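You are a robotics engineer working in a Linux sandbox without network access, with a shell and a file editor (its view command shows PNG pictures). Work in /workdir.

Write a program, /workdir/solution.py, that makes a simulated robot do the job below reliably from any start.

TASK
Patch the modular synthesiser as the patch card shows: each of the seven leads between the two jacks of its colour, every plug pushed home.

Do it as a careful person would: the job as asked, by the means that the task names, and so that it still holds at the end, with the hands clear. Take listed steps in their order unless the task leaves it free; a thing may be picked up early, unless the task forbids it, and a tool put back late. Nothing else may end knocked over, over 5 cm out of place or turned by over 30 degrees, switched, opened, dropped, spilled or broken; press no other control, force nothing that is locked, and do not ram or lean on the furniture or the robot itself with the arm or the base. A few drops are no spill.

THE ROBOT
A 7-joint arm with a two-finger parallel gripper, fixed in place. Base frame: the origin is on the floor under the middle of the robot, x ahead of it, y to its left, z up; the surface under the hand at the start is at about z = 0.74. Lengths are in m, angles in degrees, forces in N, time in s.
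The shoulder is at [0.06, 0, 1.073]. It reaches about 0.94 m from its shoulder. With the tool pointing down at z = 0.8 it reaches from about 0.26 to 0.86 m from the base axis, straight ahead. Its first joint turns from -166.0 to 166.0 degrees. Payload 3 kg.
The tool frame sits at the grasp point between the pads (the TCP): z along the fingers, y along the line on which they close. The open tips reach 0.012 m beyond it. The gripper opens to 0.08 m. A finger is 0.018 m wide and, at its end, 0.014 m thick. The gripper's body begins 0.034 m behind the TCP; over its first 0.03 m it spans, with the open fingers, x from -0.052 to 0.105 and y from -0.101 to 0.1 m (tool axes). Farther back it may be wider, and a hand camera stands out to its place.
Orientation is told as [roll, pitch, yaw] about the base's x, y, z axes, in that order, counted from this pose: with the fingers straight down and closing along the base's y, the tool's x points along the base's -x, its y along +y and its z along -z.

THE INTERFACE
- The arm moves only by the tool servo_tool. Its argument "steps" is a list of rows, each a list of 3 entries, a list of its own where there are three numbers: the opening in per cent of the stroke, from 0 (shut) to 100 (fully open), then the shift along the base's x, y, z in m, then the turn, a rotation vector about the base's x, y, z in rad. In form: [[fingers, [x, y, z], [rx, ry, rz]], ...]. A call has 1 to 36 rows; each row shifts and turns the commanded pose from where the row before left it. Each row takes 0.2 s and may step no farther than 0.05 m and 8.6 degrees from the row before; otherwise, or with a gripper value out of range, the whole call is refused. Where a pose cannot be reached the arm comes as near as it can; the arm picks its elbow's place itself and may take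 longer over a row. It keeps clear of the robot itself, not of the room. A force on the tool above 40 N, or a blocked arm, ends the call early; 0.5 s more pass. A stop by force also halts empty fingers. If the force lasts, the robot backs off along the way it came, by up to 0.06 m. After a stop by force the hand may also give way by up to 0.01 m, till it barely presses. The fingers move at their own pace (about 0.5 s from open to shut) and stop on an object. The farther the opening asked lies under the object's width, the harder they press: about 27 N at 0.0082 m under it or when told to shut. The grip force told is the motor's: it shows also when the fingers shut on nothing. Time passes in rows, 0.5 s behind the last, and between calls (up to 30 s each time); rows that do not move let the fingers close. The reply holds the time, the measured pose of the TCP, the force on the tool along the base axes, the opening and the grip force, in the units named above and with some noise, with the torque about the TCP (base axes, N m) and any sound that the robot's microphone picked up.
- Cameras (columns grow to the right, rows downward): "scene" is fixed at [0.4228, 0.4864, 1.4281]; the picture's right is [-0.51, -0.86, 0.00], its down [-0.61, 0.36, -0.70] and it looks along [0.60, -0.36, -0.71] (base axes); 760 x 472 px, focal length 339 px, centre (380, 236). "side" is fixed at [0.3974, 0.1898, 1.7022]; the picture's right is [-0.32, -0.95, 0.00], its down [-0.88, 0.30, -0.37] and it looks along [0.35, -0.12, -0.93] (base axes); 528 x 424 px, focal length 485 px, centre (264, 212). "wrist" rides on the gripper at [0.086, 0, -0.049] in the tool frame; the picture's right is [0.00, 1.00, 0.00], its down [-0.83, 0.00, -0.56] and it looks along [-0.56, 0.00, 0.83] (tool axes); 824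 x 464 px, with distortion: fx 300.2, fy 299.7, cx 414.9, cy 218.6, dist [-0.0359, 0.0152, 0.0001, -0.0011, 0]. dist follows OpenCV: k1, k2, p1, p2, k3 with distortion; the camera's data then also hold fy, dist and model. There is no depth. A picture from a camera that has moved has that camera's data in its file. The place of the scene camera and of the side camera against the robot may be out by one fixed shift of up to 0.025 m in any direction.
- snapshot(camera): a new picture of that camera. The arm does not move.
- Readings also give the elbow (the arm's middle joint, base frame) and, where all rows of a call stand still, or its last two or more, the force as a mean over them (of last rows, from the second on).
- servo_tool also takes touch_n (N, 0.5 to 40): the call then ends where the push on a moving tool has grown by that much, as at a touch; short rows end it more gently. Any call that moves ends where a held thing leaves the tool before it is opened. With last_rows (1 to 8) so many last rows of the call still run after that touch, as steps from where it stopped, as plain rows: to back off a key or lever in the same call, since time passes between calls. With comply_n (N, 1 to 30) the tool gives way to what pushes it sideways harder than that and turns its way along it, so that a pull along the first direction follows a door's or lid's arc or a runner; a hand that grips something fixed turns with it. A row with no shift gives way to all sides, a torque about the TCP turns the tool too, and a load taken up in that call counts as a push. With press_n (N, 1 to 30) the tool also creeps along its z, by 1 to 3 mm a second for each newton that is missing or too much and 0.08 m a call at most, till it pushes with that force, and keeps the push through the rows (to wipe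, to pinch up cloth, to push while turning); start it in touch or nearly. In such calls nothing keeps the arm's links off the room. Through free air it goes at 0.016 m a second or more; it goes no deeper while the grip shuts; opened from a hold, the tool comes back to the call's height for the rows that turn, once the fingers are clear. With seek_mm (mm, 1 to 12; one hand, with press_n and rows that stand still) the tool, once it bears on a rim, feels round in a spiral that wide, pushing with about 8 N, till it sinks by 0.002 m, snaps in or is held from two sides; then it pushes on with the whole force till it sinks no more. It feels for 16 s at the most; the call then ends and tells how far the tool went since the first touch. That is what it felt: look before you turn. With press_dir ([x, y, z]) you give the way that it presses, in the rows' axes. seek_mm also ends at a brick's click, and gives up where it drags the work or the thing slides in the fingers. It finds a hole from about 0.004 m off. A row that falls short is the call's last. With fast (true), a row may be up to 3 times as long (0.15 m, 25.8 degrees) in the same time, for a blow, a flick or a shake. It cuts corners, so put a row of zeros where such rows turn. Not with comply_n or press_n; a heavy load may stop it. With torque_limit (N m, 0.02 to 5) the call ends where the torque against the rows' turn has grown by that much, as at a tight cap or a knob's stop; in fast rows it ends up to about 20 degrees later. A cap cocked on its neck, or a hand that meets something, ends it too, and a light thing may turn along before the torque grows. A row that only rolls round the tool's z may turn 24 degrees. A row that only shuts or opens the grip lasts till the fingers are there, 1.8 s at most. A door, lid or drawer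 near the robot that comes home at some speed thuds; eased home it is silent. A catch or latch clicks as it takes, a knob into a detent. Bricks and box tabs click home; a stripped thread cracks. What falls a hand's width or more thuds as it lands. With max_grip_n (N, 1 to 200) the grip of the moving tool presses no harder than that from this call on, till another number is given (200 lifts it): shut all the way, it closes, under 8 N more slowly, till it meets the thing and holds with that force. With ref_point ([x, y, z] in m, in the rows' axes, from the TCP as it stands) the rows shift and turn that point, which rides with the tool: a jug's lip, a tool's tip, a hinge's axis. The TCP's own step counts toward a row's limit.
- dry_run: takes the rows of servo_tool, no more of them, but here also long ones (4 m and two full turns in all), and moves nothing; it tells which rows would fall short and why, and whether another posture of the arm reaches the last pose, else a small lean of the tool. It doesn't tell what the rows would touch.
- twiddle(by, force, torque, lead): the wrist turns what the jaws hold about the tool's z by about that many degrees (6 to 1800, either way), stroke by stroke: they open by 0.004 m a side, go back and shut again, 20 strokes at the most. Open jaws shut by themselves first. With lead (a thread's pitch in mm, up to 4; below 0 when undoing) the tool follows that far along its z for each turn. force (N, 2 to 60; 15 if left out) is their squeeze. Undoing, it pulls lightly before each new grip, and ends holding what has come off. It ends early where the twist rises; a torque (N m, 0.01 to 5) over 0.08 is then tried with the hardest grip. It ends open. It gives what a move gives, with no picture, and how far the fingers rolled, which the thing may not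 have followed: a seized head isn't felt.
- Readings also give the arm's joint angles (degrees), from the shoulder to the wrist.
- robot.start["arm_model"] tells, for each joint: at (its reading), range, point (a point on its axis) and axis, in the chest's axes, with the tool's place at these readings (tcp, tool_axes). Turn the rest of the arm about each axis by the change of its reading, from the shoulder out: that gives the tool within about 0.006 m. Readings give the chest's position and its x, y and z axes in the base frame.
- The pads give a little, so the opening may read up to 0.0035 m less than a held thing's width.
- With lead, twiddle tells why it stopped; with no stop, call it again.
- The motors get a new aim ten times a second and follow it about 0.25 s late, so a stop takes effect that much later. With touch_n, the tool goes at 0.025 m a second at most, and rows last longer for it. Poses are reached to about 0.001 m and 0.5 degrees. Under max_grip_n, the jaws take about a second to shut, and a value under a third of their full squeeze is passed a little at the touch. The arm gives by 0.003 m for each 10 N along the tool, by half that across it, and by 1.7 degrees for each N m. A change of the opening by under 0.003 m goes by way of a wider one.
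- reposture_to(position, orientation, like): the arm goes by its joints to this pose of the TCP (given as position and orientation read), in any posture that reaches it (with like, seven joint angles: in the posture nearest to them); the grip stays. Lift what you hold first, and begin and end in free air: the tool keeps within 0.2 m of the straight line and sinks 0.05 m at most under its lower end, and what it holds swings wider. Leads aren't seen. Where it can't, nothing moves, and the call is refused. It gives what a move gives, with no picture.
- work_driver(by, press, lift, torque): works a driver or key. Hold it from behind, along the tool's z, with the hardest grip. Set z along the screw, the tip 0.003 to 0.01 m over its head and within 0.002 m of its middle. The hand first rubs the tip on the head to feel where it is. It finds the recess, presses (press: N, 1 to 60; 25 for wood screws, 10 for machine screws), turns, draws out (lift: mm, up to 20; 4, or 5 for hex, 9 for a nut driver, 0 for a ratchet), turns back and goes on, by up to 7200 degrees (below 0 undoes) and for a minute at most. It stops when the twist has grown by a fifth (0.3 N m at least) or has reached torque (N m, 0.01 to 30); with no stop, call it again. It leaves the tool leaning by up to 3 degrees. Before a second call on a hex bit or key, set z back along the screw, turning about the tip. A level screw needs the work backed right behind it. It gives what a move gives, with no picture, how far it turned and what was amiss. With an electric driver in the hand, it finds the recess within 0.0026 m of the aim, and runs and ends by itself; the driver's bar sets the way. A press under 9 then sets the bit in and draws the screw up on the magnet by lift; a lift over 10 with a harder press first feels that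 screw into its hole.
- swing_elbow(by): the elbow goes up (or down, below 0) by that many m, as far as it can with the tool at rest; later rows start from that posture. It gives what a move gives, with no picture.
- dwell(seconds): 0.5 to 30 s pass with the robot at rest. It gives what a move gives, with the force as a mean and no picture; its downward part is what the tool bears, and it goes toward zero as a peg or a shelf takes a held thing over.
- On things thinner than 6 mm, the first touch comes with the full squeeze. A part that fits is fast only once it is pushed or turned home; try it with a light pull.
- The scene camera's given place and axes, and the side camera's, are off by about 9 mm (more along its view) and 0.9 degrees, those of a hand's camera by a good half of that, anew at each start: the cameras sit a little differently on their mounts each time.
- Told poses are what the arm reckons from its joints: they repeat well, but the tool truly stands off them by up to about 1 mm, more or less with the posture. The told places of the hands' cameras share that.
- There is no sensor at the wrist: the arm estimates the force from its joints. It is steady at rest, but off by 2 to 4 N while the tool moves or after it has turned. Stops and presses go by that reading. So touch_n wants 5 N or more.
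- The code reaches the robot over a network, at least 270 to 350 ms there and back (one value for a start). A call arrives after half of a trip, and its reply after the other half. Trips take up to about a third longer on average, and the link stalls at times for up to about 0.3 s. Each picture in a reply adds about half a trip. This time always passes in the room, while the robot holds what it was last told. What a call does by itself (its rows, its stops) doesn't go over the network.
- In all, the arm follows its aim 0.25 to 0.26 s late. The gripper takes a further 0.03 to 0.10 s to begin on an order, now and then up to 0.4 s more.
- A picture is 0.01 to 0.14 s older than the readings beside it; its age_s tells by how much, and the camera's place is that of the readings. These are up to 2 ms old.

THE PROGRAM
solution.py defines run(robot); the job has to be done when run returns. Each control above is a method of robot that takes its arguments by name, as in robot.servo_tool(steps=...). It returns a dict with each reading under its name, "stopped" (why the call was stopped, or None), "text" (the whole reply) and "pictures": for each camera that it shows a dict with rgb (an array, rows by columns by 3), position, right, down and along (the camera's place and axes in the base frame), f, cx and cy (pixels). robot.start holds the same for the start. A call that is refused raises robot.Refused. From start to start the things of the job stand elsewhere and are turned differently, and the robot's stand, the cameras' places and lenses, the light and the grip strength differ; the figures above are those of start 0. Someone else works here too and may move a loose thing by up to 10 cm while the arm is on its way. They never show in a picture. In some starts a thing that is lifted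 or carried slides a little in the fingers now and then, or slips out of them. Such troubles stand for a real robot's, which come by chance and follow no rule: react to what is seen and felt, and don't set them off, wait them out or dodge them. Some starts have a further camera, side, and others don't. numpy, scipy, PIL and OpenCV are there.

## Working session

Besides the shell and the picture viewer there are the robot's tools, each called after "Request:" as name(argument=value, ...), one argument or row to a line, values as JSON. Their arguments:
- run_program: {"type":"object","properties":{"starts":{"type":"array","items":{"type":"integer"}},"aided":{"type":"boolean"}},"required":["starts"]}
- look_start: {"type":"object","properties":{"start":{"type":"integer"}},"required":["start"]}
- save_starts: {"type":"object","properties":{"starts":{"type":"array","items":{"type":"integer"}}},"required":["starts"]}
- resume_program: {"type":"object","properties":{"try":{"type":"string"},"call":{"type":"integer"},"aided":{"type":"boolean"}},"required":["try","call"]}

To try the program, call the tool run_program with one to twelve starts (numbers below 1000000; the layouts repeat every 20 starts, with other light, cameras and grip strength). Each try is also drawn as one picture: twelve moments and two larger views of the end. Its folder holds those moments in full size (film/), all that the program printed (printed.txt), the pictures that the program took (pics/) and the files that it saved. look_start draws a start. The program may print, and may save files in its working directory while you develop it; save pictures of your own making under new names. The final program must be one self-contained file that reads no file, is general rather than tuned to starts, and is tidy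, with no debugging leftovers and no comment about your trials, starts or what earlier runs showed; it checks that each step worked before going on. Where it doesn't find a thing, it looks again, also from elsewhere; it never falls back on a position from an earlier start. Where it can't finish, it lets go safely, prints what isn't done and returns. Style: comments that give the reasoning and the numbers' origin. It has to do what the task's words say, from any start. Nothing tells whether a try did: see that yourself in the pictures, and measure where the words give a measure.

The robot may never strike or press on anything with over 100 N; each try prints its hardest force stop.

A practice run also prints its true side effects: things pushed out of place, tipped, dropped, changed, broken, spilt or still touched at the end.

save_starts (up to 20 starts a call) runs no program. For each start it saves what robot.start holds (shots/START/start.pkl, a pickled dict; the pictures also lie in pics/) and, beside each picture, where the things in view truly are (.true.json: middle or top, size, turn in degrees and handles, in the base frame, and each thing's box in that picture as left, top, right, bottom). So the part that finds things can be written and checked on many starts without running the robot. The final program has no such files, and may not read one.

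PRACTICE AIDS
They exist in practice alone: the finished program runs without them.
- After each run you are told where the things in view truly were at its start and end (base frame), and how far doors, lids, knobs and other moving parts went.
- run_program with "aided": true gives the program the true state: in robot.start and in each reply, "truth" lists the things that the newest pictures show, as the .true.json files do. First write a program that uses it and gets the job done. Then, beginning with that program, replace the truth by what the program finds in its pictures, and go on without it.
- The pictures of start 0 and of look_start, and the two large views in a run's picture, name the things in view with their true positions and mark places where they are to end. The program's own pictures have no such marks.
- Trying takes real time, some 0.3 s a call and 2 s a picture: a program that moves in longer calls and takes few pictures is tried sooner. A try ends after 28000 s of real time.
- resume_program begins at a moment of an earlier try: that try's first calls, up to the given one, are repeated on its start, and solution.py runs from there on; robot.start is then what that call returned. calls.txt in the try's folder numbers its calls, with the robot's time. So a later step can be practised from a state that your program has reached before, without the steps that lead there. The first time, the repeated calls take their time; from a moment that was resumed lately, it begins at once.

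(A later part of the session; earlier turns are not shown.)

View /workdir/pics/a.png

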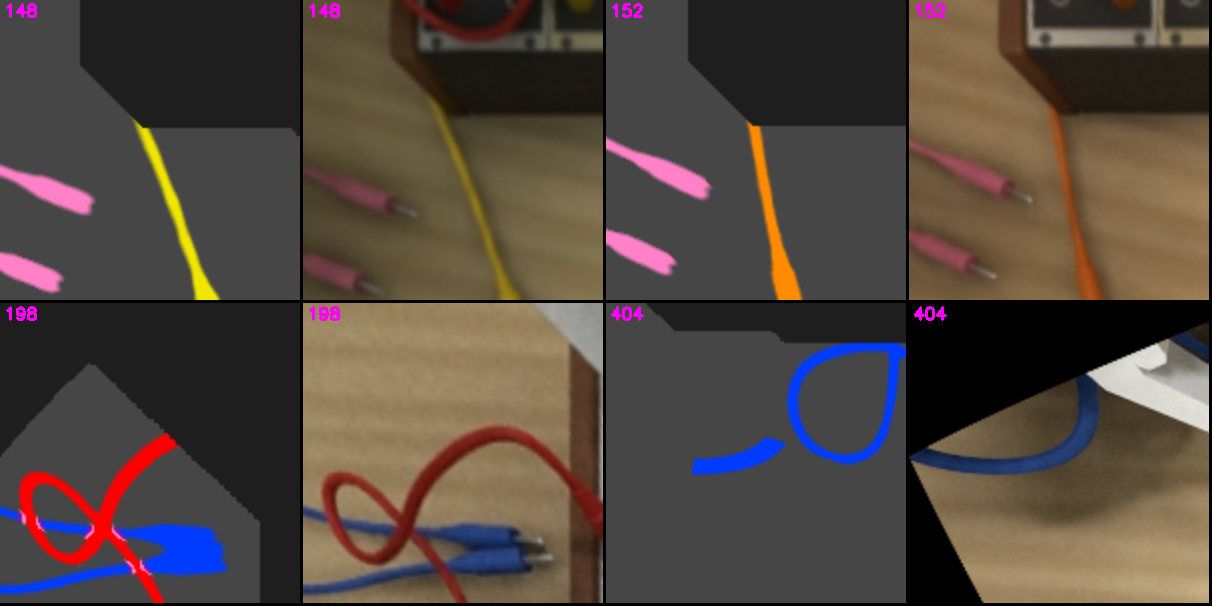

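```bash
cd /workdir/dev; ls src; wc -l src/*.py; cat build.sh; cat src/10_geometry.py src/20_panel.py
```

```text
10_geometry.py
20_panel.py
25_colour.py
30_card.py
40_table.py
50_arm.py
60_grips.py
65_held.py
67_seated.py
70_job.py
  144 src/10_geometry.py
  147 src/20_panel.py
   31 src/25_colour.py
   65 src/30_card.py
  177 src/40_table.py
  173 src/50_arm.py
  164 src/60_grips.py
  107 src/65_held.py
   23 src/67_seated.py
  674 src/70_job.py
 1705 total
#!/bin/bash
# build.sh [extra files]: sources + extras + the logging wrapper
cd /workdir; cat dev/src/*.py "$@" dev/debug.py > solution.py; python3 -m py_compile solution.py && rm -rf __pycache__
import copy

import cv2
import numpy as np
from scipy.optimize import least_squares, minimize
from scipy.spatial.transform import Rotation

MM = 0.001
UP = np.array([0.0, 0.0, 1.0])
TABLE_Z = 0.74                  # from the robot's description
PANEL_Z = TABLE_Z + 50 * MM     # the case is 50 mm high


# ---------------------------------------------------------------- geometry

def turn(axis, degrees):
    return Rotation.from_euler(axis, degrees, degrees=True).as_matrix()


def heading(degrees):
    """The level unit vector at this angle from the base's x."""
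    return np.array([np.cos(np.radians(degrees)), np.sin(np.radians(degrees)), 0.0])


def bearing(vector):
    return np.degrees(np.arctan2(vector[1], vector[0]))


def wrap(degrees):
    return (degrees + 180.0) % 360.0 - 180.0


def norm(vector):
    return np.linalg.norm(vector, axis=-1)


def raised(point, z):
    return np.array([point[0], point[1], z])


FINGERS_DOWN = np.diag([-1.0, 1.0, -1.0])


def attitude(yaw, lean, roll=0.0):
    """Tool axes (columns).  The camera's side faces away from heading(yaw); a positive lean
    tips the fingers towards that side and lifts the camera.  A roll lowers one finger."""
    return turn('ZXY', [yaw, roll, lean]) @ FINGERS_DOWN


class Frame:
    """Origin and axes (columns) in the base frame."""

    def __init__(self, origin, axes):
        self.origin = np.array(origin, float)
        self.axes = np.array(axes, float)

    @classmethod
    def facing(cls, origin, yaw, tilt=0.0):
        """As seen by one who looks along yaw: u to the right, v away (tilted up), w out of the plane."""
        return cls(origin, turn('z', yaw - 90.0) @ turn('x', tilt))

    @property
    def yaw(self):
        return wrap(bearing(self.axes[:, 0]) + 90.0)

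    def world(self, points):
        return self.origin + np.asarray(points, float) @ self.axes.T

    def local(self, points):
        return (np.asarray(points, float) - self.origin) @ self.axes

    def nudged(self, step):
        """Shifted by step[:3] and turned by the rotation vector step[3:], both in its own axes."""
        return Frame(self.world(step[:3]), self.axes @ Rotation.from_rotvec(step[3:]).as_matrix())


class Grid:
    """A raster on a frame's u-v plane: columns run along u, rows against v."""

    def __init__(self, u_range, v_range, pitch):
        self.left, self.top, self.pitch = u_range[0], v_range[1], pitch
        self.shape = (round((v_range[1] - v_range[0]) / pitch) + 1, round((u_range[1] - u_range[0]) / pitch) + 1)

    def point(self, column, row):
        return np.stack([self.left + column * self.pitch, self.top - row * self.pitch, 0.0 * column], -1)

    def points(self):
        rows, columns = np.indices(self.shape)
        return self.point(columns, rows)

    def cell(self, points):
        points = np.asarray(points)
        return np.stack([points[..., 0] - self.left, self.top - points[..., 1]], -1) / self.pitch


class View:
    """A picture and the camera that took it."""

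    def __init__(self, picture):
        self.rgb = np.ascontiguousarray(picture['rgb'][..., :3]).astype(np.float32)
        self.told = Frame(picture['position'], np.transpose([picture['right'], picture['down'], picture['along']]))
        self.camera = self.told
        self.focal = np.array([picture['f'], picture.get('fy', picture['f'])])
        self.centre = np.array([picture['cx'], picture['cy']])
        self.distortion = picture.get('dist', [0.0] * 5)

    def mounted(self, error):
        """The same picture, with the camera where it truly sits on its mount."""
        view = copy.copy(self)
        view.camera = self.told.nudged(error)
        return view

    def project(self, points):
        """Pixels of base-frame points; those behind the lens land far outside the picture."""
        seen = self.camera.local(points)
        depth = np.maximum(seen[..., 2], 0.3 * np.abs(seen[..., :2]).max(-1) + 1e-6)
        x, y = seen[..., 0] / depth, seen[..., 1] / depth
        k1, k2, p1, p2, k3 = self.distortion
        r2 = x * x + y * y
        gain = 1 + r2 * (k1 + r2 * (k2 + r2 * k3))
        bent = np.stack([x * gain + 2 * p1 * x * y + p2 * (r2 + 2 * x * x),
                         y * gain + 2 * p2 * x * y + p1 * (r2 + 2 * y * y)], -1)
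        return self.centre + self.focal * bent

    def sample(self, points, image=None):
        """The picture (or a map of it) at a 2-D array of base-frame points; 0 outside."""
        pixels = self.project(points).astype(np.float32)
        return cv2.remap(self.rgb if image is None else image, pixels, None, cv2.INTER_LINEAR)


def blur(image, sigma):
    return cv2.GaussianBlur(image, (0, 0), sigma)


def peak(scores):
    """(height, column, row) of a score map's best cell, refined by a parabola through its neighbours."""
    row, column = np.unravel_index(np.argmax(scores), scores.shape)

    def refined(line, i):
        if not 0 < i < len(line) - 1:
            return float(i)
        return i + 0.5 * (line[i - 1] - line[i + 1]) / min(line[i - 1] + line[i + 1] - 2 * line[i], -1e-9)

    return scores[row, column], refined(scores[row], column), refined(scores[:, column], row)


# ---------------------------------------------------------------- the synthesiser
# Sizes were measured on rectified close-ups.  The panel's frame has its origin in
# the middle of the face, u from SEQ to AMP, and v from the jacks to the knobs.

MODULE = 56 * MM
MODULE_TINTS = [(215, 215, 208), (228, 220, 170), (215, 215, 208), (185, 210, 212), (228, 220, 170), (215, 215, 208)]
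MODULE_US = (np.arange(6) - 2.5) * MODULE
CASE = np.array([181, 69]) * MM                 # half its length and depth, cheeks included
ROW_V = {'back': -9 * MM, 'front': -43 * MM}
JACKS = ([('back', column) for column in (0, 1, 2, 4, 5, 6, 7, 8, 10, 11)]
         + [('front', column) for column in (0, 1, 2, 3, 4, 5, 6, 7, 9, 11)])
SCREWS = [(u + side * 20.17 * MM, end * 60.65 * MM, 0.0) for u in MODULE_US for side in (-1, 1) for end in (-1, 1)]


def jack_point(jack):
    row, column = jack
    return np.array([(column - 5.5) * MODULE / 2, ROW_V[row], 0.0])


class Sketch:
    """A drawing of something flat on a grid, with soft edges."""

    def __init__(self, grid, colour):
        self.points, self.pitch = grid.points()[..., :2], grid.pitch
        self.image = np.full(grid.shape + (3,), colour, np.float32)

    def _paint(self, outside, colour):
        cover = np.clip(0.5 - outside / self.pitch, 0, 1)[..., None]
        self.image += (cover * (np.array(colour) - self.image)).astype(np.float32)

    def box(self, middle, half, colour):
        self._paint((np.abs(self.points - middle[:2]) - half).max(-1), colour)

    def disc(self, middle, radius, colour):
        self._paint(norm(self.points - middle[:2]) - radius, colour)


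def sketch_panel(grid):
    sketch = Sketch(grid, (190, 160, 110))
    sketch.box((0, 0), CASE - 1 * MM, (95, 60, 35))
    sketch.box((0, 0), (3 * MODULE, 66.3 * MM), (55, 55, 50))
    for number, (u, tint) in enumerate(zip(MODULE_US, MODULE_TINTS)):
        sketch.box((u, 0), (27.7 * MM, 64.25 * MM), tint)
        sketch.box((u, -41 * MM), (25.6 * MM, 15.3 * MM), 70)
        sketch.box((u, 52 * MM), (13 * MM, 4 * MM), 0.7 * np.array(tint))      # the module's name
        for side, radius in ([(0, 10.5)] if number in (2, 3) else [(-14, 6), (14, 6)]):
            sketch.disc((u + side * MM, 24 * MM), radius * MM, 45)              # its knobs
    for screw in SCREWS:
        sketch.disc(screw, 2.6 * MM, 95)
    for jack in JACKS:
        u, v, _ = jack_point(jack)
        sketch.box((u, v + 10 * MM), (9 * MM, 3 * MM), 150)                     # its label
        sketch.disc((u, v), 4.1 * MM, 140)
        sketch.disc((u, v), 2.1 * MM, 35)
    return sketch.image


def spot_panel(view):
    """(score, frame) of the best match of the panel's sketch anywhere before the robot."""
    pitch = 4 * MM
    outline = Grid((-0.18, 0.18), (-0.064, 0.064), pitch)
    pattern = blur(sketch_panel(outline), 0.8)
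    area = Grid((-0.7, 0.7), (0.3, 1.05), pitch)
    points, soft = area.points(), blur(view.rgb, 0.8)
    best = (-1.0, None)
    for yaw in range(-100, 101, 3):
        plane = Frame.facing((0, 0, PANEL_Z), yaw)
        image = view.sample(plane.world(points), soft)
        score, column, row = peak(cv2.matchTemplate(image, pattern, cv2.TM_CCOEFF_NORMED))
        if score > best[0]:
            best = (score, Frame.facing(plane.world(area.point(column, row) - outline.point(0, 0)), yaw))
    return best


# Flat, sharply printed spots, each with the half size of the patch that is matched:
# the screws, the rear corners of neighbouring output boxes, and the jacks.
LANDMARKS = ([(screw, (5 * MM, 5 * MM)) for screw in SCREWS]
             + [((u, -25.7 * MM, 0.0), (7 * MM, 3.5 * MM)) for u in MODULE_US[1:] - MODULE / 2]
             + [(jack_point(jack), (5 * MM, 5 * MM)) for jack in JACKS])
FINE_GRID = Grid((-0.2, 0.2), (-0.095, 0.095), 0.5 * MM)
FINE_SKETCH = blur(sketch_panel(FINE_GRID)[..., 1], 1.2)


def find_landmarks(view, panel, reach):
    """Panel points and the pixels that show them, when the panel's frame is right to within reach."""
    image = view.sample(panel.world(FINE_GRID.points()))[..., 1]
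    radius, near = round(reach / FINE_GRID.pitch), 6
    margin = radius + near
    maps = []
    for point, half in LANDMARKS:
        column, row = np.rint(FINE_GRID.cell(point)).astype(int)
        wide, high = np.rint(np.array(half) / FINE_GRID.pitch).astype(int)
        patch = FINE_SKETCH[row - high:row + high + 1, column - wide:column + wide + 1]
        around = image[row - high - margin:row + high + margin + 1, column - wide - margin:column + wide + margin + 1]
        maps.append(cv2.matchTemplate(around, patch, cv2.TM_CCOEFF_NORMED))
    # The shift that most landmarks agree on rules out look-alikes; each is then sought near that shift.
    agreement = blur(sum(cv2.dilate(np.clip(scores - 0.3, 0, 1), np.ones((7, 7))) for scores in maps), 1.5)
    left, top = np.rint(peak(agreement[near:-near, near:-near])[1:]).astype(int)
    points, found = [], []
    for (point, _), scores in zip(LANDMARKS, maps):
        score, column, row = peak(scores[top:top + 2 * near + 1, left:left + 2 * near + 1])
        if score > 0.7 and 0 < column < 2 * near and 0 < row < 2 * near:
            points.append(point)
            found.append(point + FINE_GRID.pitch * np.array([left + column - margin, margin - top - row, 0]))
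    return np.reshape(points, (-1, 3)), view.project(panel.world(np.reshape(found, (-1, 3))))


PIXEL_NOISE = 0.35
POSE_SPREAD = np.repeat([1 * MM, np.radians(1.0)], 3)       # units of a 6-vector of shift and turn


def calibrate(views, panel):
    """Fits the panel's frame and the camera's error on its mount to pictures from varied attitudes.

    Returns the frame, the error and the number of landmarks that fit in each picture.
    """
    mount_spread = np.repeat([8.0, 0.7], 3) * POSE_SPREAD   # the mount is off by about 5 mm and 0.5 degrees
    arm_spread = np.repeat([0.5, 0.08], 3) * POSE_SPREAD    # the arm's own error differs with its posture
    level_spread = np.array([50, 50, 0.7, 0.1, 0.1, 10]) * POSE_SPREAD
    start = Frame.facing(raised(panel.origin, PANEL_Z), panel.yaw)
    values = np.zeros((2 + len(views), 6))

    def placed(values):
        frame, mount = start.nudged(values[0] * level_spread), values[1] * mount_spread
        return frame, mount, [view.mounted(mount + own * arm_spread) for view, own in zip(views, values[2:])]

    def misses(values):
        frame, _, cameras = placed(values.reshape(-1, 6))
        return [(camera.project(frame.world(points)) - pixels) / PIXEL_NOISE
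                for camera, (points, pixels) in zip(cameras, matches)]

    def residuals(values):
        return np.concatenate([softened(miss).ravel() for miss in misses(values)] + [values])

    for reach in (20 * MM, 12 * MM, 2 * MM):
        panel, mount, cameras = placed(values)
        matches = [find_landmarks(camera, panel, reach) for camera in cameras]
        values = least_squares(residuals, values.ravel(), x_scale='jac', max_nfev=25).x.reshape(-1, 6)
    panel, mount, _ = placed(values)
    return panel, mount, [int((norm(miss) < 3).sum()) for miss in misses(values)]


def softened(miss):
    """Residuals that grow only as a root beyond the noise, so that a false match weighs little."""
    return miss / (1 + (miss ** 2).sum(-1, keepdims=True) / 2) ** 0.3
```

```bash
cd /workdir/dev; cat src/25_colour.py src/30_card.py
```

```text
# ---------------------------------------------------------------- colours
# A hue is (log red/green, log blue/green), less that of the panel's grey modules.  This takes
# out the light and the camera's cast; what is left was measured on the card and the leads.

HUES = {'red': (1.0, -0.07), 'orange': (0.57, -0.72), 'yellow': (0.15, -1.12), 'green': (-0.66, -0.57),
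        'blue': (-0.44, 0.62), 'purple': (0.44, 0.8), 'pink': (0.5, 0.24)}
COLOURS = list(HUES)
WOOD = np.array([0.12, -0.22], np.float32)


def hue(rgb):
    logs = np.log(rgb + 6.0)                    # the offset keeps the grain of dark pixels down
    return logs[..., ::2] - logs[..., 1:2]


def measure_grey(views, panel):
    """The hue of the bare strip between the jack rows of the three grey modules."""
    strip = [[(u + step * MM, -19 * MM, 0.0) for step in range(-20, 21, 4)] for u in MODULE_US[[0, 2, 5]]]
    samples = np.concatenate([view.sample(panel.world(strip)).reshape(-1, 3) for view in views])
    return np.median(hue(samples[samples.min(1) > 20]), axis=0)


def classify(hues):
    """For a map of hues: the lead whose colour lies in each one's direction from bare wood,
    and how much of the pixel it covers (0 to 1).  Grain and glare stay under a fifth of the way."""
    ways = (np.array(list(HUES.values())) - WOOD).astype(np.float32)
    number = ((blur(hues, 1.0) - WOOD) @ (ways / norm(ways)[:, None]).T).argmax(-1)
    share = ((hues - WOOD) * (ways / norm(ways)[:, None] ** 2)[number]).sum(-1)
    return number, np.clip((share - 0.2) / 0.55, 0, 1)


# ---------------------------------------------------------------- the patch card
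# An A3 sheet that stands at 60 degrees.  Its frame has the origin in the middle of the
# lower edge and v up the sheet.  It shows the modules as stripes and each jack as a dot.

CARD_SIZE = np.array([420, 297]) * MM
CARD_TILT = 60.0
CARD_STRIPE = 66 * MM
CARD_ROW_V = {'back': 209 * MM, 'front': 151 * MM}


def dot_point(jack):
    row, column = jack
    return np.array([(column - 5.5) * CARD_STRIPE / 2, CARD_ROW_V[row], 0.0])


def sketch_card(grid):
    """What any patch card shows; the dots' colours are left open."""
    sketch = Sketch(grid, (235, 232, 222))
    for number, tint in enumerate(MODULE_TINTS):
        middle = ((number - 2.5) * CARD_STRIPE, 185 * MM)
        sketch.box(middle, (33.5 * MM, 81 * MM), 110)
        sketch.box(middle, (32.5 * MM, 80 * MM), 0.95 * np.array(tint))
    for jack in JACKS:
        sketch.disc(dot_point(jack), 8 * MM, 140)
    for entry in range(7):                      # the legend: a swatch and a line of text for each lead
        u, v = (-190 + 206 * (entry // 4)) * MM, (86 - 22 * (entry % 4)) * MM
        sketch.box((u, v), 8.5 * MM, 120)
        sketch.box((u + 96 * MM, v), (82 * MM, 4.5 * MM), 180)
    return sketch.image


def spot_card(view, panel):
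    """(score, frame) of the best match of the card's sketch behind the synthesiser."""
    soft = blur(view.rgb, 0.7)

    def search(middle, pitch, slide, yaws, distances):
        v_range = (0.03, 0.225)                 # the synthesiser may hide the foot, the fingers the top
        pattern = blur(sketch_card(Grid((-0.204, 0.204), v_range, pitch)), 0.8)
        points = Grid((-0.204 - slide, 0.204 + slide), v_range, pitch).points()
        best = (-1.0, None)
        for yaw in middle.yaw + yaws:
            for distance in distances:
                plane = Frame.facing(middle.origin + distance * heading(yaw), yaw, CARD_TILT)
                scores = cv2.matchTemplate(view.sample(plane.world(points), soft), pattern, cv2.TM_CCOEFF_NORMED)
                score, column, _ = peak(scores)
                if score > best[0]:
                    best = (score, Frame(plane.world([column * pitch - slide, 0, 0]), plane.axes))
        return best

    behind = Frame.facing(raised(panel.origin, TABLE_Z), panel.yaw)
    _, card = search(behind, 6 * MM, 0.21, np.arange(-30, 31, 3), np.arange(0.07, 0.34, 0.009))
    return search(card, 3 * MM, 0.012, np.arange(-3, 4), np.arange(-8, 9, 2) * MM)


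def read_card(view, card, grey):
    """{colour: its two jacks}, or None unless each colour is on just two dots."""
    spots = Grid((-4 * MM, 4 * MM), (-4 * MM, 4 * MM), 2 * MM).points().reshape(-1, 3)
    dots = view.sample(card.world([dot_point(jack) + spots for jack in JACKS]))
    known = np.array(list(HUES.values()) + [(0.0, 0.0)])        # unused jacks are white
    nearest = norm(np.median(hue(dots) - grey, axis=1)[:, None] - known).argmin(1)
    patch = {colour: [jack for jack, number in zip(JACKS, nearest) if number == COLOURS.index(colour)]
             for colour in COLOURS}
    return patch if all(len(jacks) == 2 for jacks in patch.values()) else None
```

```bash
cd /workdir/dev; cat src/40_table.py
```

```text
# ---------------------------------------------------------------- the leads on the table
# Sizes were measured on close-ups: a bare pin, a coloured barrel, a tapering sleeve, the cable.

PIN_LENGTH = 14 * MM
BARREL_LENGTH = 26 * MM
BARREL_RADIUS = 5 * MM
LYING_Z = TABLE_Z + BARREL_RADIUS               # of a lying plug's axis


def standardised(patches):
    """Each patch (the last two axes) with zero mean and unit length, so that products are correlations."""
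    centred = patches - patches.mean((-2, -1), keepdims=True)
    return centred / np.sqrt((centred ** 2).sum((-2, -1), keepdims=True) + 1.0)


class Shape:
    """A round piece of a lead seen from above, given by its radius (mm) at places (mm) along it."""

    def __init__(self, places, radii):
        self.spots = Grid((-8 * MM, 8 * MM), (places[0] * MM, places[-1] * MM), 1 * MM).points()
        across, along, _ = np.moveaxis(self.spots, -1, 0) / MM
        inside = np.clip(np.interp(along, places, radii) - np.abs(across) + 0.5, 0, 1)
        self.pattern = standardised(blur(inside.astype(np.float32), 0.8))
        self.half_size = np.array([7, places[-1]]) * MM
        self.thickness = 2 * max(radii) * MM

    def takes_in(self, frame, points):
        return (np.abs(frame.local(points)[..., :2]) < self.half_size).all(-1)


# A plug's frame has its origin in the middle of the barrel and v towards the cable.
PLUG = Shape([-19, -13.5, -12.5, 12.5, 13.5, 22.5, 23.5, 25], [-1, -1, 5, 5, 4, 2.5, 2, 2])
CABLE = Shape([-8, 8], [2, 2])


def box_corners(frame, u_range, v_range, w_range):
    return frame.world([(u, v, w) for u in u_range for v in v_range for w in w_range])


def blank_hull(mask, pixels):
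    cv2.fillConvexPoly(mask, cv2.convexHull(np.rint(np.clip(pixels, -20000, 20000)).astype(np.int32)), 0)


class Table:
    """A map of the table from above; each picture renews the part that it shows."""

    GRID = Grid((-0.65, 0.65), (-0.55, 0.35), 1 * MM)

    def __init__(self, panel, card, grey):
        self.panel, self.card, self.grey = panel, card, grey
        self.frame = Frame.facing(raised(panel.origin, LYING_Z - 1 * MM), panel.yaw)
        self.points = self.frame.world(self.GRID.points())
        self.hues = np.full(self.GRID.shape + (2,), WOOD)
        self.seen = np.zeros(self.GRID.shape, bool)
        self.top = self.half_size = self.on_top = self.number = self.covered = self.thick = None

    def cell(self, points):
        return self.GRID.cell(self.frame.local(points))

    def sample(self, image, points):
        cells = self.cell(points).astype(np.float32).reshape(len(points), -1, 2)
        return cv2.remap(image, cells, None, cv2.INTER_LINEAR).reshape(np.shape(points)[:-1])

    def renew(self, view, tool, plugged):
        eye = view.camera.origin
        clear = np.ones(view.rgb.shape[:2], np.float32)
        for side in (-1, 1):                    # the fingers, 20 mm apart or less, up to their knuckles
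            finger = [(x, side * y, z) for x in (-0.012, 0.012)
                      for y, z in ((0, 0.015), (0.027, 0.015), (0, -0.03), (0.05, -0.03))]
            blank_hull(clear, view.project(tool.world(finger)))
        shown = (view.sample(self.points, clear) > 0.99).astype(np.uint8)
        shown &= norm(self.points[..., :2] - eye[:2]) < 1.4 * (eye[2] - TABLE_Z)    # slanting rays smear
        case = box_corners(self.panel, (-CASE[0], CASE[0]), (-CASE[1], CASE[1]), (TABLE_Z - PANEL_Z, 0.0))
        card = box_corners(self.card, (-0.215, 0.215), (0, min(CARD_SIZE[1], eye[2] - TABLE_Z)), (-0.005, 0.005))
        plugs = [box_corners(self.panel, (u - 0.006, u + 0.006), (v - 0.006, v + 0.006), (0, 0.05))
                 for u, v, _ in map(jack_point, plugged)]
        for corners in [case, np.vstack([card, [raised(corner, TABLE_Z) for corner in card]])] + plugs:
            drop = np.maximum(eye[2] - corners[:, 2:], 0.005)
            blank_hull(shown, self.cell(eye + (corners - eye) * (eye[2] - self.frame.origin[2]) / drop))
        shown = cv2.erode(shown, np.ones((5, 5))) > 0
        self.hues[shown] = (hue(view.sample(self.points)) - self.grey)[shown]
        self.seen |= shown
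        self._sort()

    def _sort(self):
        self.number, self.covered = classify(self.hues)
        disc = cv2.getStructuringElement(cv2.MORPH_ELLIPSE, (9, 9))       # fits into a barrel, not into a cable
        self.thick = cv2.morphologyEx((self.covered > 0.4).astype(np.uint8), cv2.MORPH_OPEN, disc) > 0

    def find_edges(self):
        """Fits the rectangle that takes in most wood and least else; the room begins beyond it."""
        soft = blur(self.hues, 3.0)
        wood = np.median(soft[self.seen & (norm(self.points - self.frame.origin) < 0.3)], axis=0)
        # Wall and floor count five times as much, since other furniture may be of wood too.
        other = cv2.morphologyEx((norm(soft - wood) > 0.09).astype(np.uint8), cv2.MORPH_OPEN, np.ones((25, 25)))
        evidence = np.where(self.seen, 1.0 - 6.0 * other, -0.05).astype(np.float32)
        grid = Grid((-0.6, 0.6), (-0.6, 0.6), 5 * MM)
        middle = grid.shape[0] // 2
        best = -np.inf
        for yaw in self.frame.yaw + np.arange(-30, 31):
            frame = Frame.facing(self.frame.origin, yaw)
            image = self.sample(evidence, frame.world(grid.points()))
            spans = [slice(middle - 40, middle + 40)] * 2
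            for axis in (1, 0, 1, 0):
                sums = np.cumsum(image[spans[0]].sum(0) if axis else image[:, spans[1]].sum(1))
                spans[axis] = slice(sums[:middle].argmin() + 1, middle + sums[middle:].argmax() + 1)
            rows, columns = spans
            if image[rows, columns].sum() > best:
                best = image[rows, columns].sum()
                low, high = grid.point(np.array([columns.start, columns.stop]) - 0.5,
                                       np.array([rows.stop, rows.start]) - 0.5)
                self.top, self.half_size = Frame(frame.world((low + high) / 2), frame.axes), (high - low)[:2] / 2
        self.on_top = self.overhang(self.points) < -20 * MM        # a shelf's side may pass for a colour

    def overhang(self, points):
        """How far points lie beyond the table's edges; negative on the table."""
        return (np.abs(self.top.local(points)[..., :2]) - self.half_size).max(-1)

    def cover(self, colour):
        return self.covered * (self.on_top & (self.number == COLOURS.index(colour)))

    def lead(self, colour):
        """Where a lead lies, without the specks and fringes that other things add to its colour."""
        _, labels, sizes, _ = cv2.connectedComponentsWithStats((self.cover(colour) > 0.6).astype(np.uint8))
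        return (labels > 0) & (sizes[:, cv2.CC_STAT_AREA] > 100)[labels]

    def crossing(self, colour):
        """The other leads that touch this one."""
        beside = cv2.dilate(self.lead(colour).astype(np.uint8), np.ones((11, 11))) > 0
        return [other for other in COLOURS if other != colour and (beside & self.lead(other)).any()]

    def forget(self, colour):
        """Wipes a lead that has been picked up off the map."""
        self.hues[cv2.dilate((self.cover(colour) > 0.3).astype(np.uint8), np.ones((5, 5))) > 0] = WOOD
        self._sort()

    def find(self, shape, cover, sigma, least_score):
        """Frames of the places where the shape lies in a colour's cover, the clearest first.

        It is sought along the ridges that stay bright under a blur of sigma (mm).
        """
        def scored(points):
            return (standardised(self.sample(cover, points)) * shape.pattern).sum((-2, -1))

        def placed(values):
            return Frame.facing(raised(values * MM, LYING_Z), 3 * values[2])

        soft = blur(cover, sigma)
        places = self.points[soft > np.maximum(0.55, cv2.dilate(soft, np.ones((5, 5))) - 0.03)]
        places = places[::3 + len(places) // 500]
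        if not len(places):
            return []
        yaws = np.arange(0, 360, 10)
        scores = np.transpose([scored(places[:, None, None] + shape.spots @ turn('z', yaw - 90).T) for yaw in yaws])
        found = []
        while scores.max() > least_score - 0.15:
            place, way = np.unravel_index(scores.argmax(), scores.shape)
            guess = np.append(places[place, :2] / MM, yaws[way] / 3)
            fit = minimize(lambda values: -scored(placed(values).world(shape.spots)), guess, method='Nelder-Mead',
                           options={'initial_simplex': guess + 1.5 * np.eye(4, 3), 'xatol': 0.05, 'fatol': 1e-3})
            frame = placed(fit.x)
            scores[shape.takes_in(frame, places)] = scores[place] = 0
            if -fit.fun > least_score and not any(shape.takes_in(other, frame.origin) for other in found):
                found.append(frame)
        return found

    def clutter(self, colour, piece, pose, reach):
        """Areas (square mm) of cables and of plugs, other than the piece itself, under the fingertips."""
        fingers = Frame.facing(pose.frame.world([0, 0, 5 * MM]), pose.yaw)
        spots = fingers.world(Grid((-reach, reach), (-10 * MM, 12 * MM), 1 * MM).points())
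        column, row = np.moveaxis(np.rint(self.cell(spots)).astype(int), -1, 0)
        at = np.clip(row, 0, self.GRID.shape[0] - 1), np.clip(column, 0, self.GRID.shape[1] - 1)
        own = (self.number[at] == COLOURS.index(colour)) & (np.abs(piece.local(spots)[..., 0]) < 7.5 * MM)
        covered = self.covered[at] * ~own
        return covered[~self.thick[at]].sum(), covered[self.thick[at]].sum()
```

```bash
cd /workdir/dev; cat src/50_arm.py src/60_grips.py
```

```text
# ---------------------------------------------------------------- the arm

SHOULDER = np.array([0.06, 0.0, 1.073])
WRIST_CAMERA = np.array([0.086, 0.0, -0.049])   # in the tool frame
STROKE = 80 * MM


class Pose:
    """A place of the TCP with the tool's yaw, lean and roll (see attitude)."""

    def __init__(self, position, yaw, lean, roll=0.0):
        self.position, self.lean, self.roll = np.array(position, float), lean, roll
        # The last joint lets the tool turn from -119 to 209 degrees off the arm's own
        # direction.  Counting the yaw within that span makes every turn go the open way round.
        middle = bearing(self.position - SHOULDER) + 45.0
        self.yaw = middle + wrap(yaw - middle)
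        self.angles = np.array([self.yaw, lean, roll])
        self.frame = Frame(self.position, attitude(*self.angles))

    @classmethod
    def placing(cls, tool_point, target, *angles):
        """The pose that brings a point of the tool frame to the target."""
        return cls(target - attitude(*angles) @ tool_point, *angles)

    def shifted(self, shift):
        return Pose(self.position + shift, *self.angles)

    def at_height(self, z):
        return Pose(raised(self.position, z), *self.angles)

    def backed(self, distance):
        return self.shifted(-distance * self.frame.axes[:, 2])

    def towards(self, goal, step, swing):
        """Evenly spaced poses up to and including the goal."""
        shift, turned = goal.position - self.position, goal.angles - self.angles
        count = int(max(norm(shift) / step, norm(turned) / swing)) + 1
        return [Pose(self.position + share * shift, *(self.angles + share * turned))
                for share in np.arange(1, count + 1) / count]


class Mishap(Exception):
    """A step did not work; the job can go on from a fresh look."""


class Arm:
    """Moves in absolute poses, always reckoned from the last reading, so that errors don't add up."""

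    def __init__(self, robot):
        self.robot = robot
        self.reading = robot.start
        self.opening = min(robot.start['width'], STROKE)
        self.mount = np.zeros(6)
        self.snapped = self.popped = False      # a plug was heard to go home, or to come out

    @property
    def tool(self):
        turned = Rotation.from_euler('xyz', self.reading['orientation'], degrees=True).as_matrix()
        return Frame(self.reading['position'], turned @ FINGERS_DOWN)

    @property
    def pose(self):
        yaw, roll, lean = Rotation.from_matrix(self.tool.axes @ FINGERS_DOWN).as_euler('ZXY', degrees=True)
        return Pose(self.tool.origin, yaw, lean, roll)

    @property
    def width(self):
        return self.reading['width']

    @property
    def holds_barrel(self):
        """The pads give, so a 10 mm barrel reads about 9 mm; sleeve and cable read under 7."""
        return 7.5 * MM < self.width < 10.5 * MM

    @property
    def load(self):
        """The upward force on the tool; its zero drifts as the arm turns, so only changes count."""
        return self.reading['contact_force'][2]

    def _row(self, shift=(0, 0, 0), rotation=(0, 0, 0)):
        return [100 * self.opening / STROKE, [float(x) for x in shift], [float(x) for x in rotation]]

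    def _rows(self, goals, step, swing):
        rows, pose, frame = [], self.pose, self.tool
        for goal in goals:
            for pose in pose.towards(goal, step, swing):
                rotation = Rotation.from_matrix(pose.frame.axes @ frame.axes.T).as_rotvec()
                rows.append(self._row(pose.position - frame.origin, rotation))
                frame = pose.frame
        return rows

    def _note(self, reading):
        self.reading = reading
        for line in reading['text'].splitlines():
            if line.startswith('heard'):
                self.snapped |= 'snap' in line
                self.popped |= 'pop' in line

    def _run(self, rows, **options):
        """Runs the rows and tells why they stopped early, if they did."""
        for first in range(0, len(rows), 36):
            self._note(self.robot.servo_tool(steps=rows[first:first + 36], **options))
            if self.reading['stopped']:
                return self.reading['stopped']
        return None

    def move(self, *goals, step=0.045):
        """Through free air: any stop, or ending away from the last goal, is a mishap."""
        stop = self._run(self._rows(goals, step, 7.5))
        if stop:
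            raise Mishap(stop)
        if norm(self.tool.origin - goals[-1].position) > 15 * MM:
            raise Mishap('the arm fell short')

    def feel(self, force, *goals, step=2 * MM):
        """Slowly through the goals; tells whether the push grew by the force before the end."""
        return bool(self._run(self._rows(goals, step, 4.0), touch_n=force))

    def press(self, force, goal):
        """Presses down with a steady force for a moment, while going across to above or below the goal."""
        shift = (goal.position - self.tool.origin) * (1, 1, 0)
        self._run([self._row(shift / 3)] * 3 + [self._row()] * 5, press_n=force, press_dir=[0, 0, -1])

    def ease(self, unloaded):
        """Takes the push off: under load the arm's aim lies deeper than the tool, by 0.4 mm a newton."""
        if self.load > unloaded + 4:
            self._run([self._row((self.load - unloaded) * 0.4 * MM * UP)])

    def reaches(self, *goals):
        return 'fall short' not in self.robot.dry_run(steps=self._rows(goals, 0.1, 25.0)[:36])['text']

    def reposture(self, pose, joints):
        angles = Rotation.from_matrix(pose.frame.axes @ FINGERS_DOWN).as_euler('xyz', degrees=True)
        try:
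            self._note(self.robot.reposture_to(position=pose.position.tolist(), orientation=angles.tolist(),
                                               like=[float(angle) for angle in joints]))
        except self.robot.Refused:
            return False
        return True

    def raise_elbow(self):
        self._note(self.robot.swing_elbow(by=0.3))

    def unfold(self, pose):
        """Goes to a pose by the joints, ending with the elbow up and the wrist straight; tells whether it could."""
        azimuth = bearing(pose.position - SHOULDER)
        return self.reposture(pose, [azimuth, -10, 0, 135, 0, 70, azimuth - pose.yaw])

    def settle(self, pose):
        """Goes to a pose in free air, and leaves a twisted posture on the way if it can."""
        for _ in range(2):                      # the way by the joints may be open only from the pose itself
            joints = self.reading['joint angles']
            if (abs(joints[2]) > 30 or abs(joints[4]) > 60) and self.unfold(pose):
                return
            if norm(self.tool.origin - pose.position) > 5 * MM:
                self.move(pose)

    def unwind(self, height):
        """Frees an arm that has come to its joints' limits: up as well as it can, and then by the joints."""
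        height = max(height, self.tool.origin[2])
        self._run(self._rows([self.pose.at_height(height)], 0.03, 7.5))
        position = raised(self.tool.origin, height)
        if not self.unfold(within_reach(Pose(position, bearing(position - SHOULDER), 0))):
            self.raise_elbow()

    def fingers(self, opening):
        self.opening = opening
        self._run([self._row()] * 3)

    def look(self):
        return View(self.robot.snapshot(camera='wrist')['pictures']['wrist']).mounted(self.mount)


# ---------------------------------------------------------------- choosing a grip
# A plug lies level and has to go in upright.  The hand takes it leaning 45 degrees over the
# cable and plugs it leaning 45 degrees the other way: more either way, and the hand's body or
# its camera would meet the table.  A plug that can't be taken so is first pinched from above
# and laid on the free table in front of the synthesiser.

PLUG_LEAN = 45.0
PLUG_AXIS = attitude(0, PLUG_LEAN).T @ -heading(0)      # towards the pin, in the tool frame
PLUG_BELOW = attitude(0, PLUG_LEAN).T @ -UP
GRIP_BEHIND_FRONT = 21 * MM                     # the pads then bear on the barrel's rear half
FINGER_WIDTH, FINGER_THICKNESS = 18 * MM, 14 * MM
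PLAY = 8 * MM                                   # between the open pads and what they come down on
APPROACH_OPENING = 2 * BARREL_RADIUS + PLAY
HOVER = 60 * MM                                 # back along the fingers: the camera then looks past them


def hand_outline():
    """Points on the hand in the tool frame, from the robot's description and from side views."""
    fingers = [(x, y, z) for x in (-9, 9) for y in range(-30, 31, 6) for z in (12, -6, -25)]     # and their sweep
    body = [(side * x, y, z) for side in (-1, 1) for x, z in ((20, -34), (32, -60), (32, -90))
            for y in range(-100, 101, 20)]
    camera = [(x, y, z) for x, z in ((-52, -44), (60, -34), (105, -34), (105, -70)) for y in (-40, 0, 40)]
    wrist = [radius * heading(angle) + z * UP for angle in range(0, 360, 30)
             for radius, z in ((50, -110), (50, -130), (52, -150), (60, -175), (65, -200), (65, -270))]
    return np.array(fingers + body + camera + wrist) * MM


HAND = hand_outline()


def touch_height(lean, roll=0.0):
    """The TCP's height when the fingertips are on the table; measured by touch at several leans."""
    lowered = (APPROACH_OPENING / 2 + FINGER_THICKNESS) * abs(np.sin(np.radians(roll)))
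    return np.interp(abs(lean), [0, 15, 25], [0.7522, 0.7543, 0.755]) + lowered


def wrist_span(pose):
    """From the shoulder to the wrist, which lies 0.21 m behind the TCP and 0.088 m off the tool's axis."""
    along = pose.frame.axes[:, 2]
    way = pose.position - 0.2104 * along - SHOULDER
    ahead = way @ along
    return np.hypot(ahead, norm(way - ahead * along) - 0.088)


def within_reach(pose):
    """The pose, drawn in till the elbow is well bent."""
    while wrist_span(pose) > 0.66:
        pose = pose.shifted(-0.01 * heading(bearing(pose.position - SHOULDER)))
    return pose


def strain(pose):
    """0 well within the arm's reach, rising to 1 and beyond at its limits.

    The arm spans up to 0.715 m; under 0.3 m the forearm comes into line with the tool, and the wrist flips.
    """
    span = wrist_span(pose)
    turned = pose.yaw - bearing(pose.position - SHOULDER)
    return max(0.0, (span - 0.68) / 0.03, (0.32 - span) / 0.06, (0.33 - norm(pose.position[:2])) / 0.04,
               (abs(turned - 45) - 145) / 12)


def clearance(poses, panel, card, plugged):
    """The hand's least distance from the card and from the synthesiser with its knobs and plugs."""
    points = np.vstack([pose.frame.world(HAND) for pose in poses])
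    boxes = [((0, 0), CASE, 0.0), ((0, 24 * MM), (165 * MM, 12 * MM), 22 * MM)]     # middle, half size, top
    boxes += [(jack_point(jack)[:2], (15 * MM, 10 * MM), 45 * MM) for jack in plugged]
    local = panel.local(points)
    gaps = [np.maximum((np.abs(local[:, :2] - middle) - half).max(1), local[:, 2] - top) for middle, half, top in boxes]
    u, _, w = card.local(points).T
    return np.min(gaps + [np.max([np.abs(u) - CARD_SIZE[0] / 2, w, points[:, 2] - 1.0], axis=0)])


class Grip:
    """A way to take a piece of a lead: a plug ready for a jack, or a pinch that only serves to move it."""

    def __init__(self, piece, shape, pose, opening, cost, ready=False):
        self.piece, self.shape, self.pose, self.opening, self.cost = piece, shape, pose, opening, cost
        self.ready = ready
        self.hover = pose.backed(HOVER)
        self.above = pose.shifted(32 * MM * UP)                   # from here straight down, clear of the case's edge
        self.reversed = abs(wrap(pose.yaw - piece.yaw)) > 90      # the camera is on the cable's side

    @staticmethod
    def opening_for(shape, askew):
        """A lead turns into line with the pads as they shut, so these may come down askew."""
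        slant = np.radians(abs(askew))
        return shape.thickness / np.cos(slant) + FINGER_WIDTH * np.tan(slant) + PLAY

    @classmethod
    def on_plug(cls, plug, lean=PLUG_LEAN, askew=0):
        """With less lean the hand needs less room, but the plug has to be pivoted in the jack."""
        place = plug.world([0, GRIP_BEHIND_FRONT - BARREL_LENGTH / 2, 0])
        pose = Pose(raised(place, touch_height(lean)), plug.yaw + askew, lean)
        return cls(plug, PLUG, pose, cls.opening_for(PLUG, askew), (PLUG_LEAN - lean) / 15 + abs(askew) / 30, True)

    @classmethod
    def pinches(cls, piece, shape, cost):
        """A lean or a roll gains reach; rolled by more than 10 degrees, the higher pad would miss the barrel."""
        for askew, roll in [(0, 0), (-20, 0), (20, 0), (-35, 0), (35, 0)] + [(0, -10), (0, 10)] * (shape is PLUG):
            for yaw in piece.yaw + askew + np.array([0, 180]):
                for lean in (0, -15, 15, 30):
                    # The fingertips' middle, or their lower corner when leaning, comes down on the lead.
                    tips = np.array([-7 * MM * np.sign(lean), 0, 10 * MM])
                    pose = Pose.placing(tips, piece.origin, yaw, lean, roll).at_height(touch_height(lean, roll))
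                    yield cls(piece, shape, pose, cls.opening_for(shape, askew),
                              cost + abs(askew) / 30 + abs(lean) / 50 + abs(roll) / 20)

    def is_like(self, other, distance):
        return (self.ready == other.ready and norm(self.pose.position - other.pose.position) < distance
                and norm(self.pose.angles - other.pose.angles) < 9 + 6 * self.ready)


def hindrance(grip, table, colour, plugged):
    """What the arm's reach, the room and other leads add to a grip's cost; infinite if they forbid it."""
    stretch = strain(grip.pose)
    if stretch > 1:
        return np.inf
    way = grip.pose, grip.pose.shifted(16 * MM * UP), grip.above, grip.hover
    room = clearance(way, table.panel, table.card, plugged)
    overhang = table.overhang(grip.hover.frame.world(HAND)).max()       # a shelf may stand right beside the table
    if room < 4 * MM or overhang > (0.0 if grip.ready else 0.02):
        return np.inf
    cables, plugs = table.clutter(colour, grip.piece, grip.pose, grip.opening / 2 + FINGER_THICKNESS)
    # Fingers that land on a cable still reach a barrel's widest part, and the barrel keeps the pads
    # from that cable.  Landing on a plug, they reach nothing.
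    clutter = plugs / 12 + cables / (60 if grip.shape is PLUG and not grip.ready else 20)
    if grip.ready and clutter > 1.5:
        return np.inf
    turned = abs(grip.pose.yaw - table.panel.yaw)
    return 2 * stretch + turned / 200 + clutter + max(0, 1 - room / 0.02) + 60 * max(0, overhang + 0.01)


def possible_grips(table, colour, plugged):
    """The grips on a lead that the map and the room allow."""
    def allowed(grips):
        for grip in grips:
            grip.cost += hindrance(grip, table, colour, plugged)
            if grip.cost < np.inf:
                yield grip

    cover = table.cover(colour)
    plugs = table.find(PLUG, cover, 3.5, 0.75)
    grips = list(allowed(Grip.on_plug(plug, lean, askew)
                         for plug in plugs for lean in (PLUG_LEAN, 30) for askew in (0, -20, 20)))
    for plug in plugs:
        grips += allowed(Grip.pinches(plug, PLUG, 3.5))
    return grips


def cable_grips(table, colour, plugged):
    cover = table.cover(colour)
    plugs = table.find(PLUG, cover, 3.5, 0.75)
    grips = []
    for cable in table.find(CABLE, cover, 1.2, 0.8):
        # Held near one end, the lead hangs with its plugs far apart.
        from_end = min([norm(cable.origin - plug.origin) for plug in plugs] + [0.15])
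        for grip in Grip.pinches(cable, CABLE, 5.5 + 15 * from_end):
            grip.cost += hindrance(grip, table, colour, plugged)
            if grip.cost < np.inf:
                grips.append(grip)
    return grips
```

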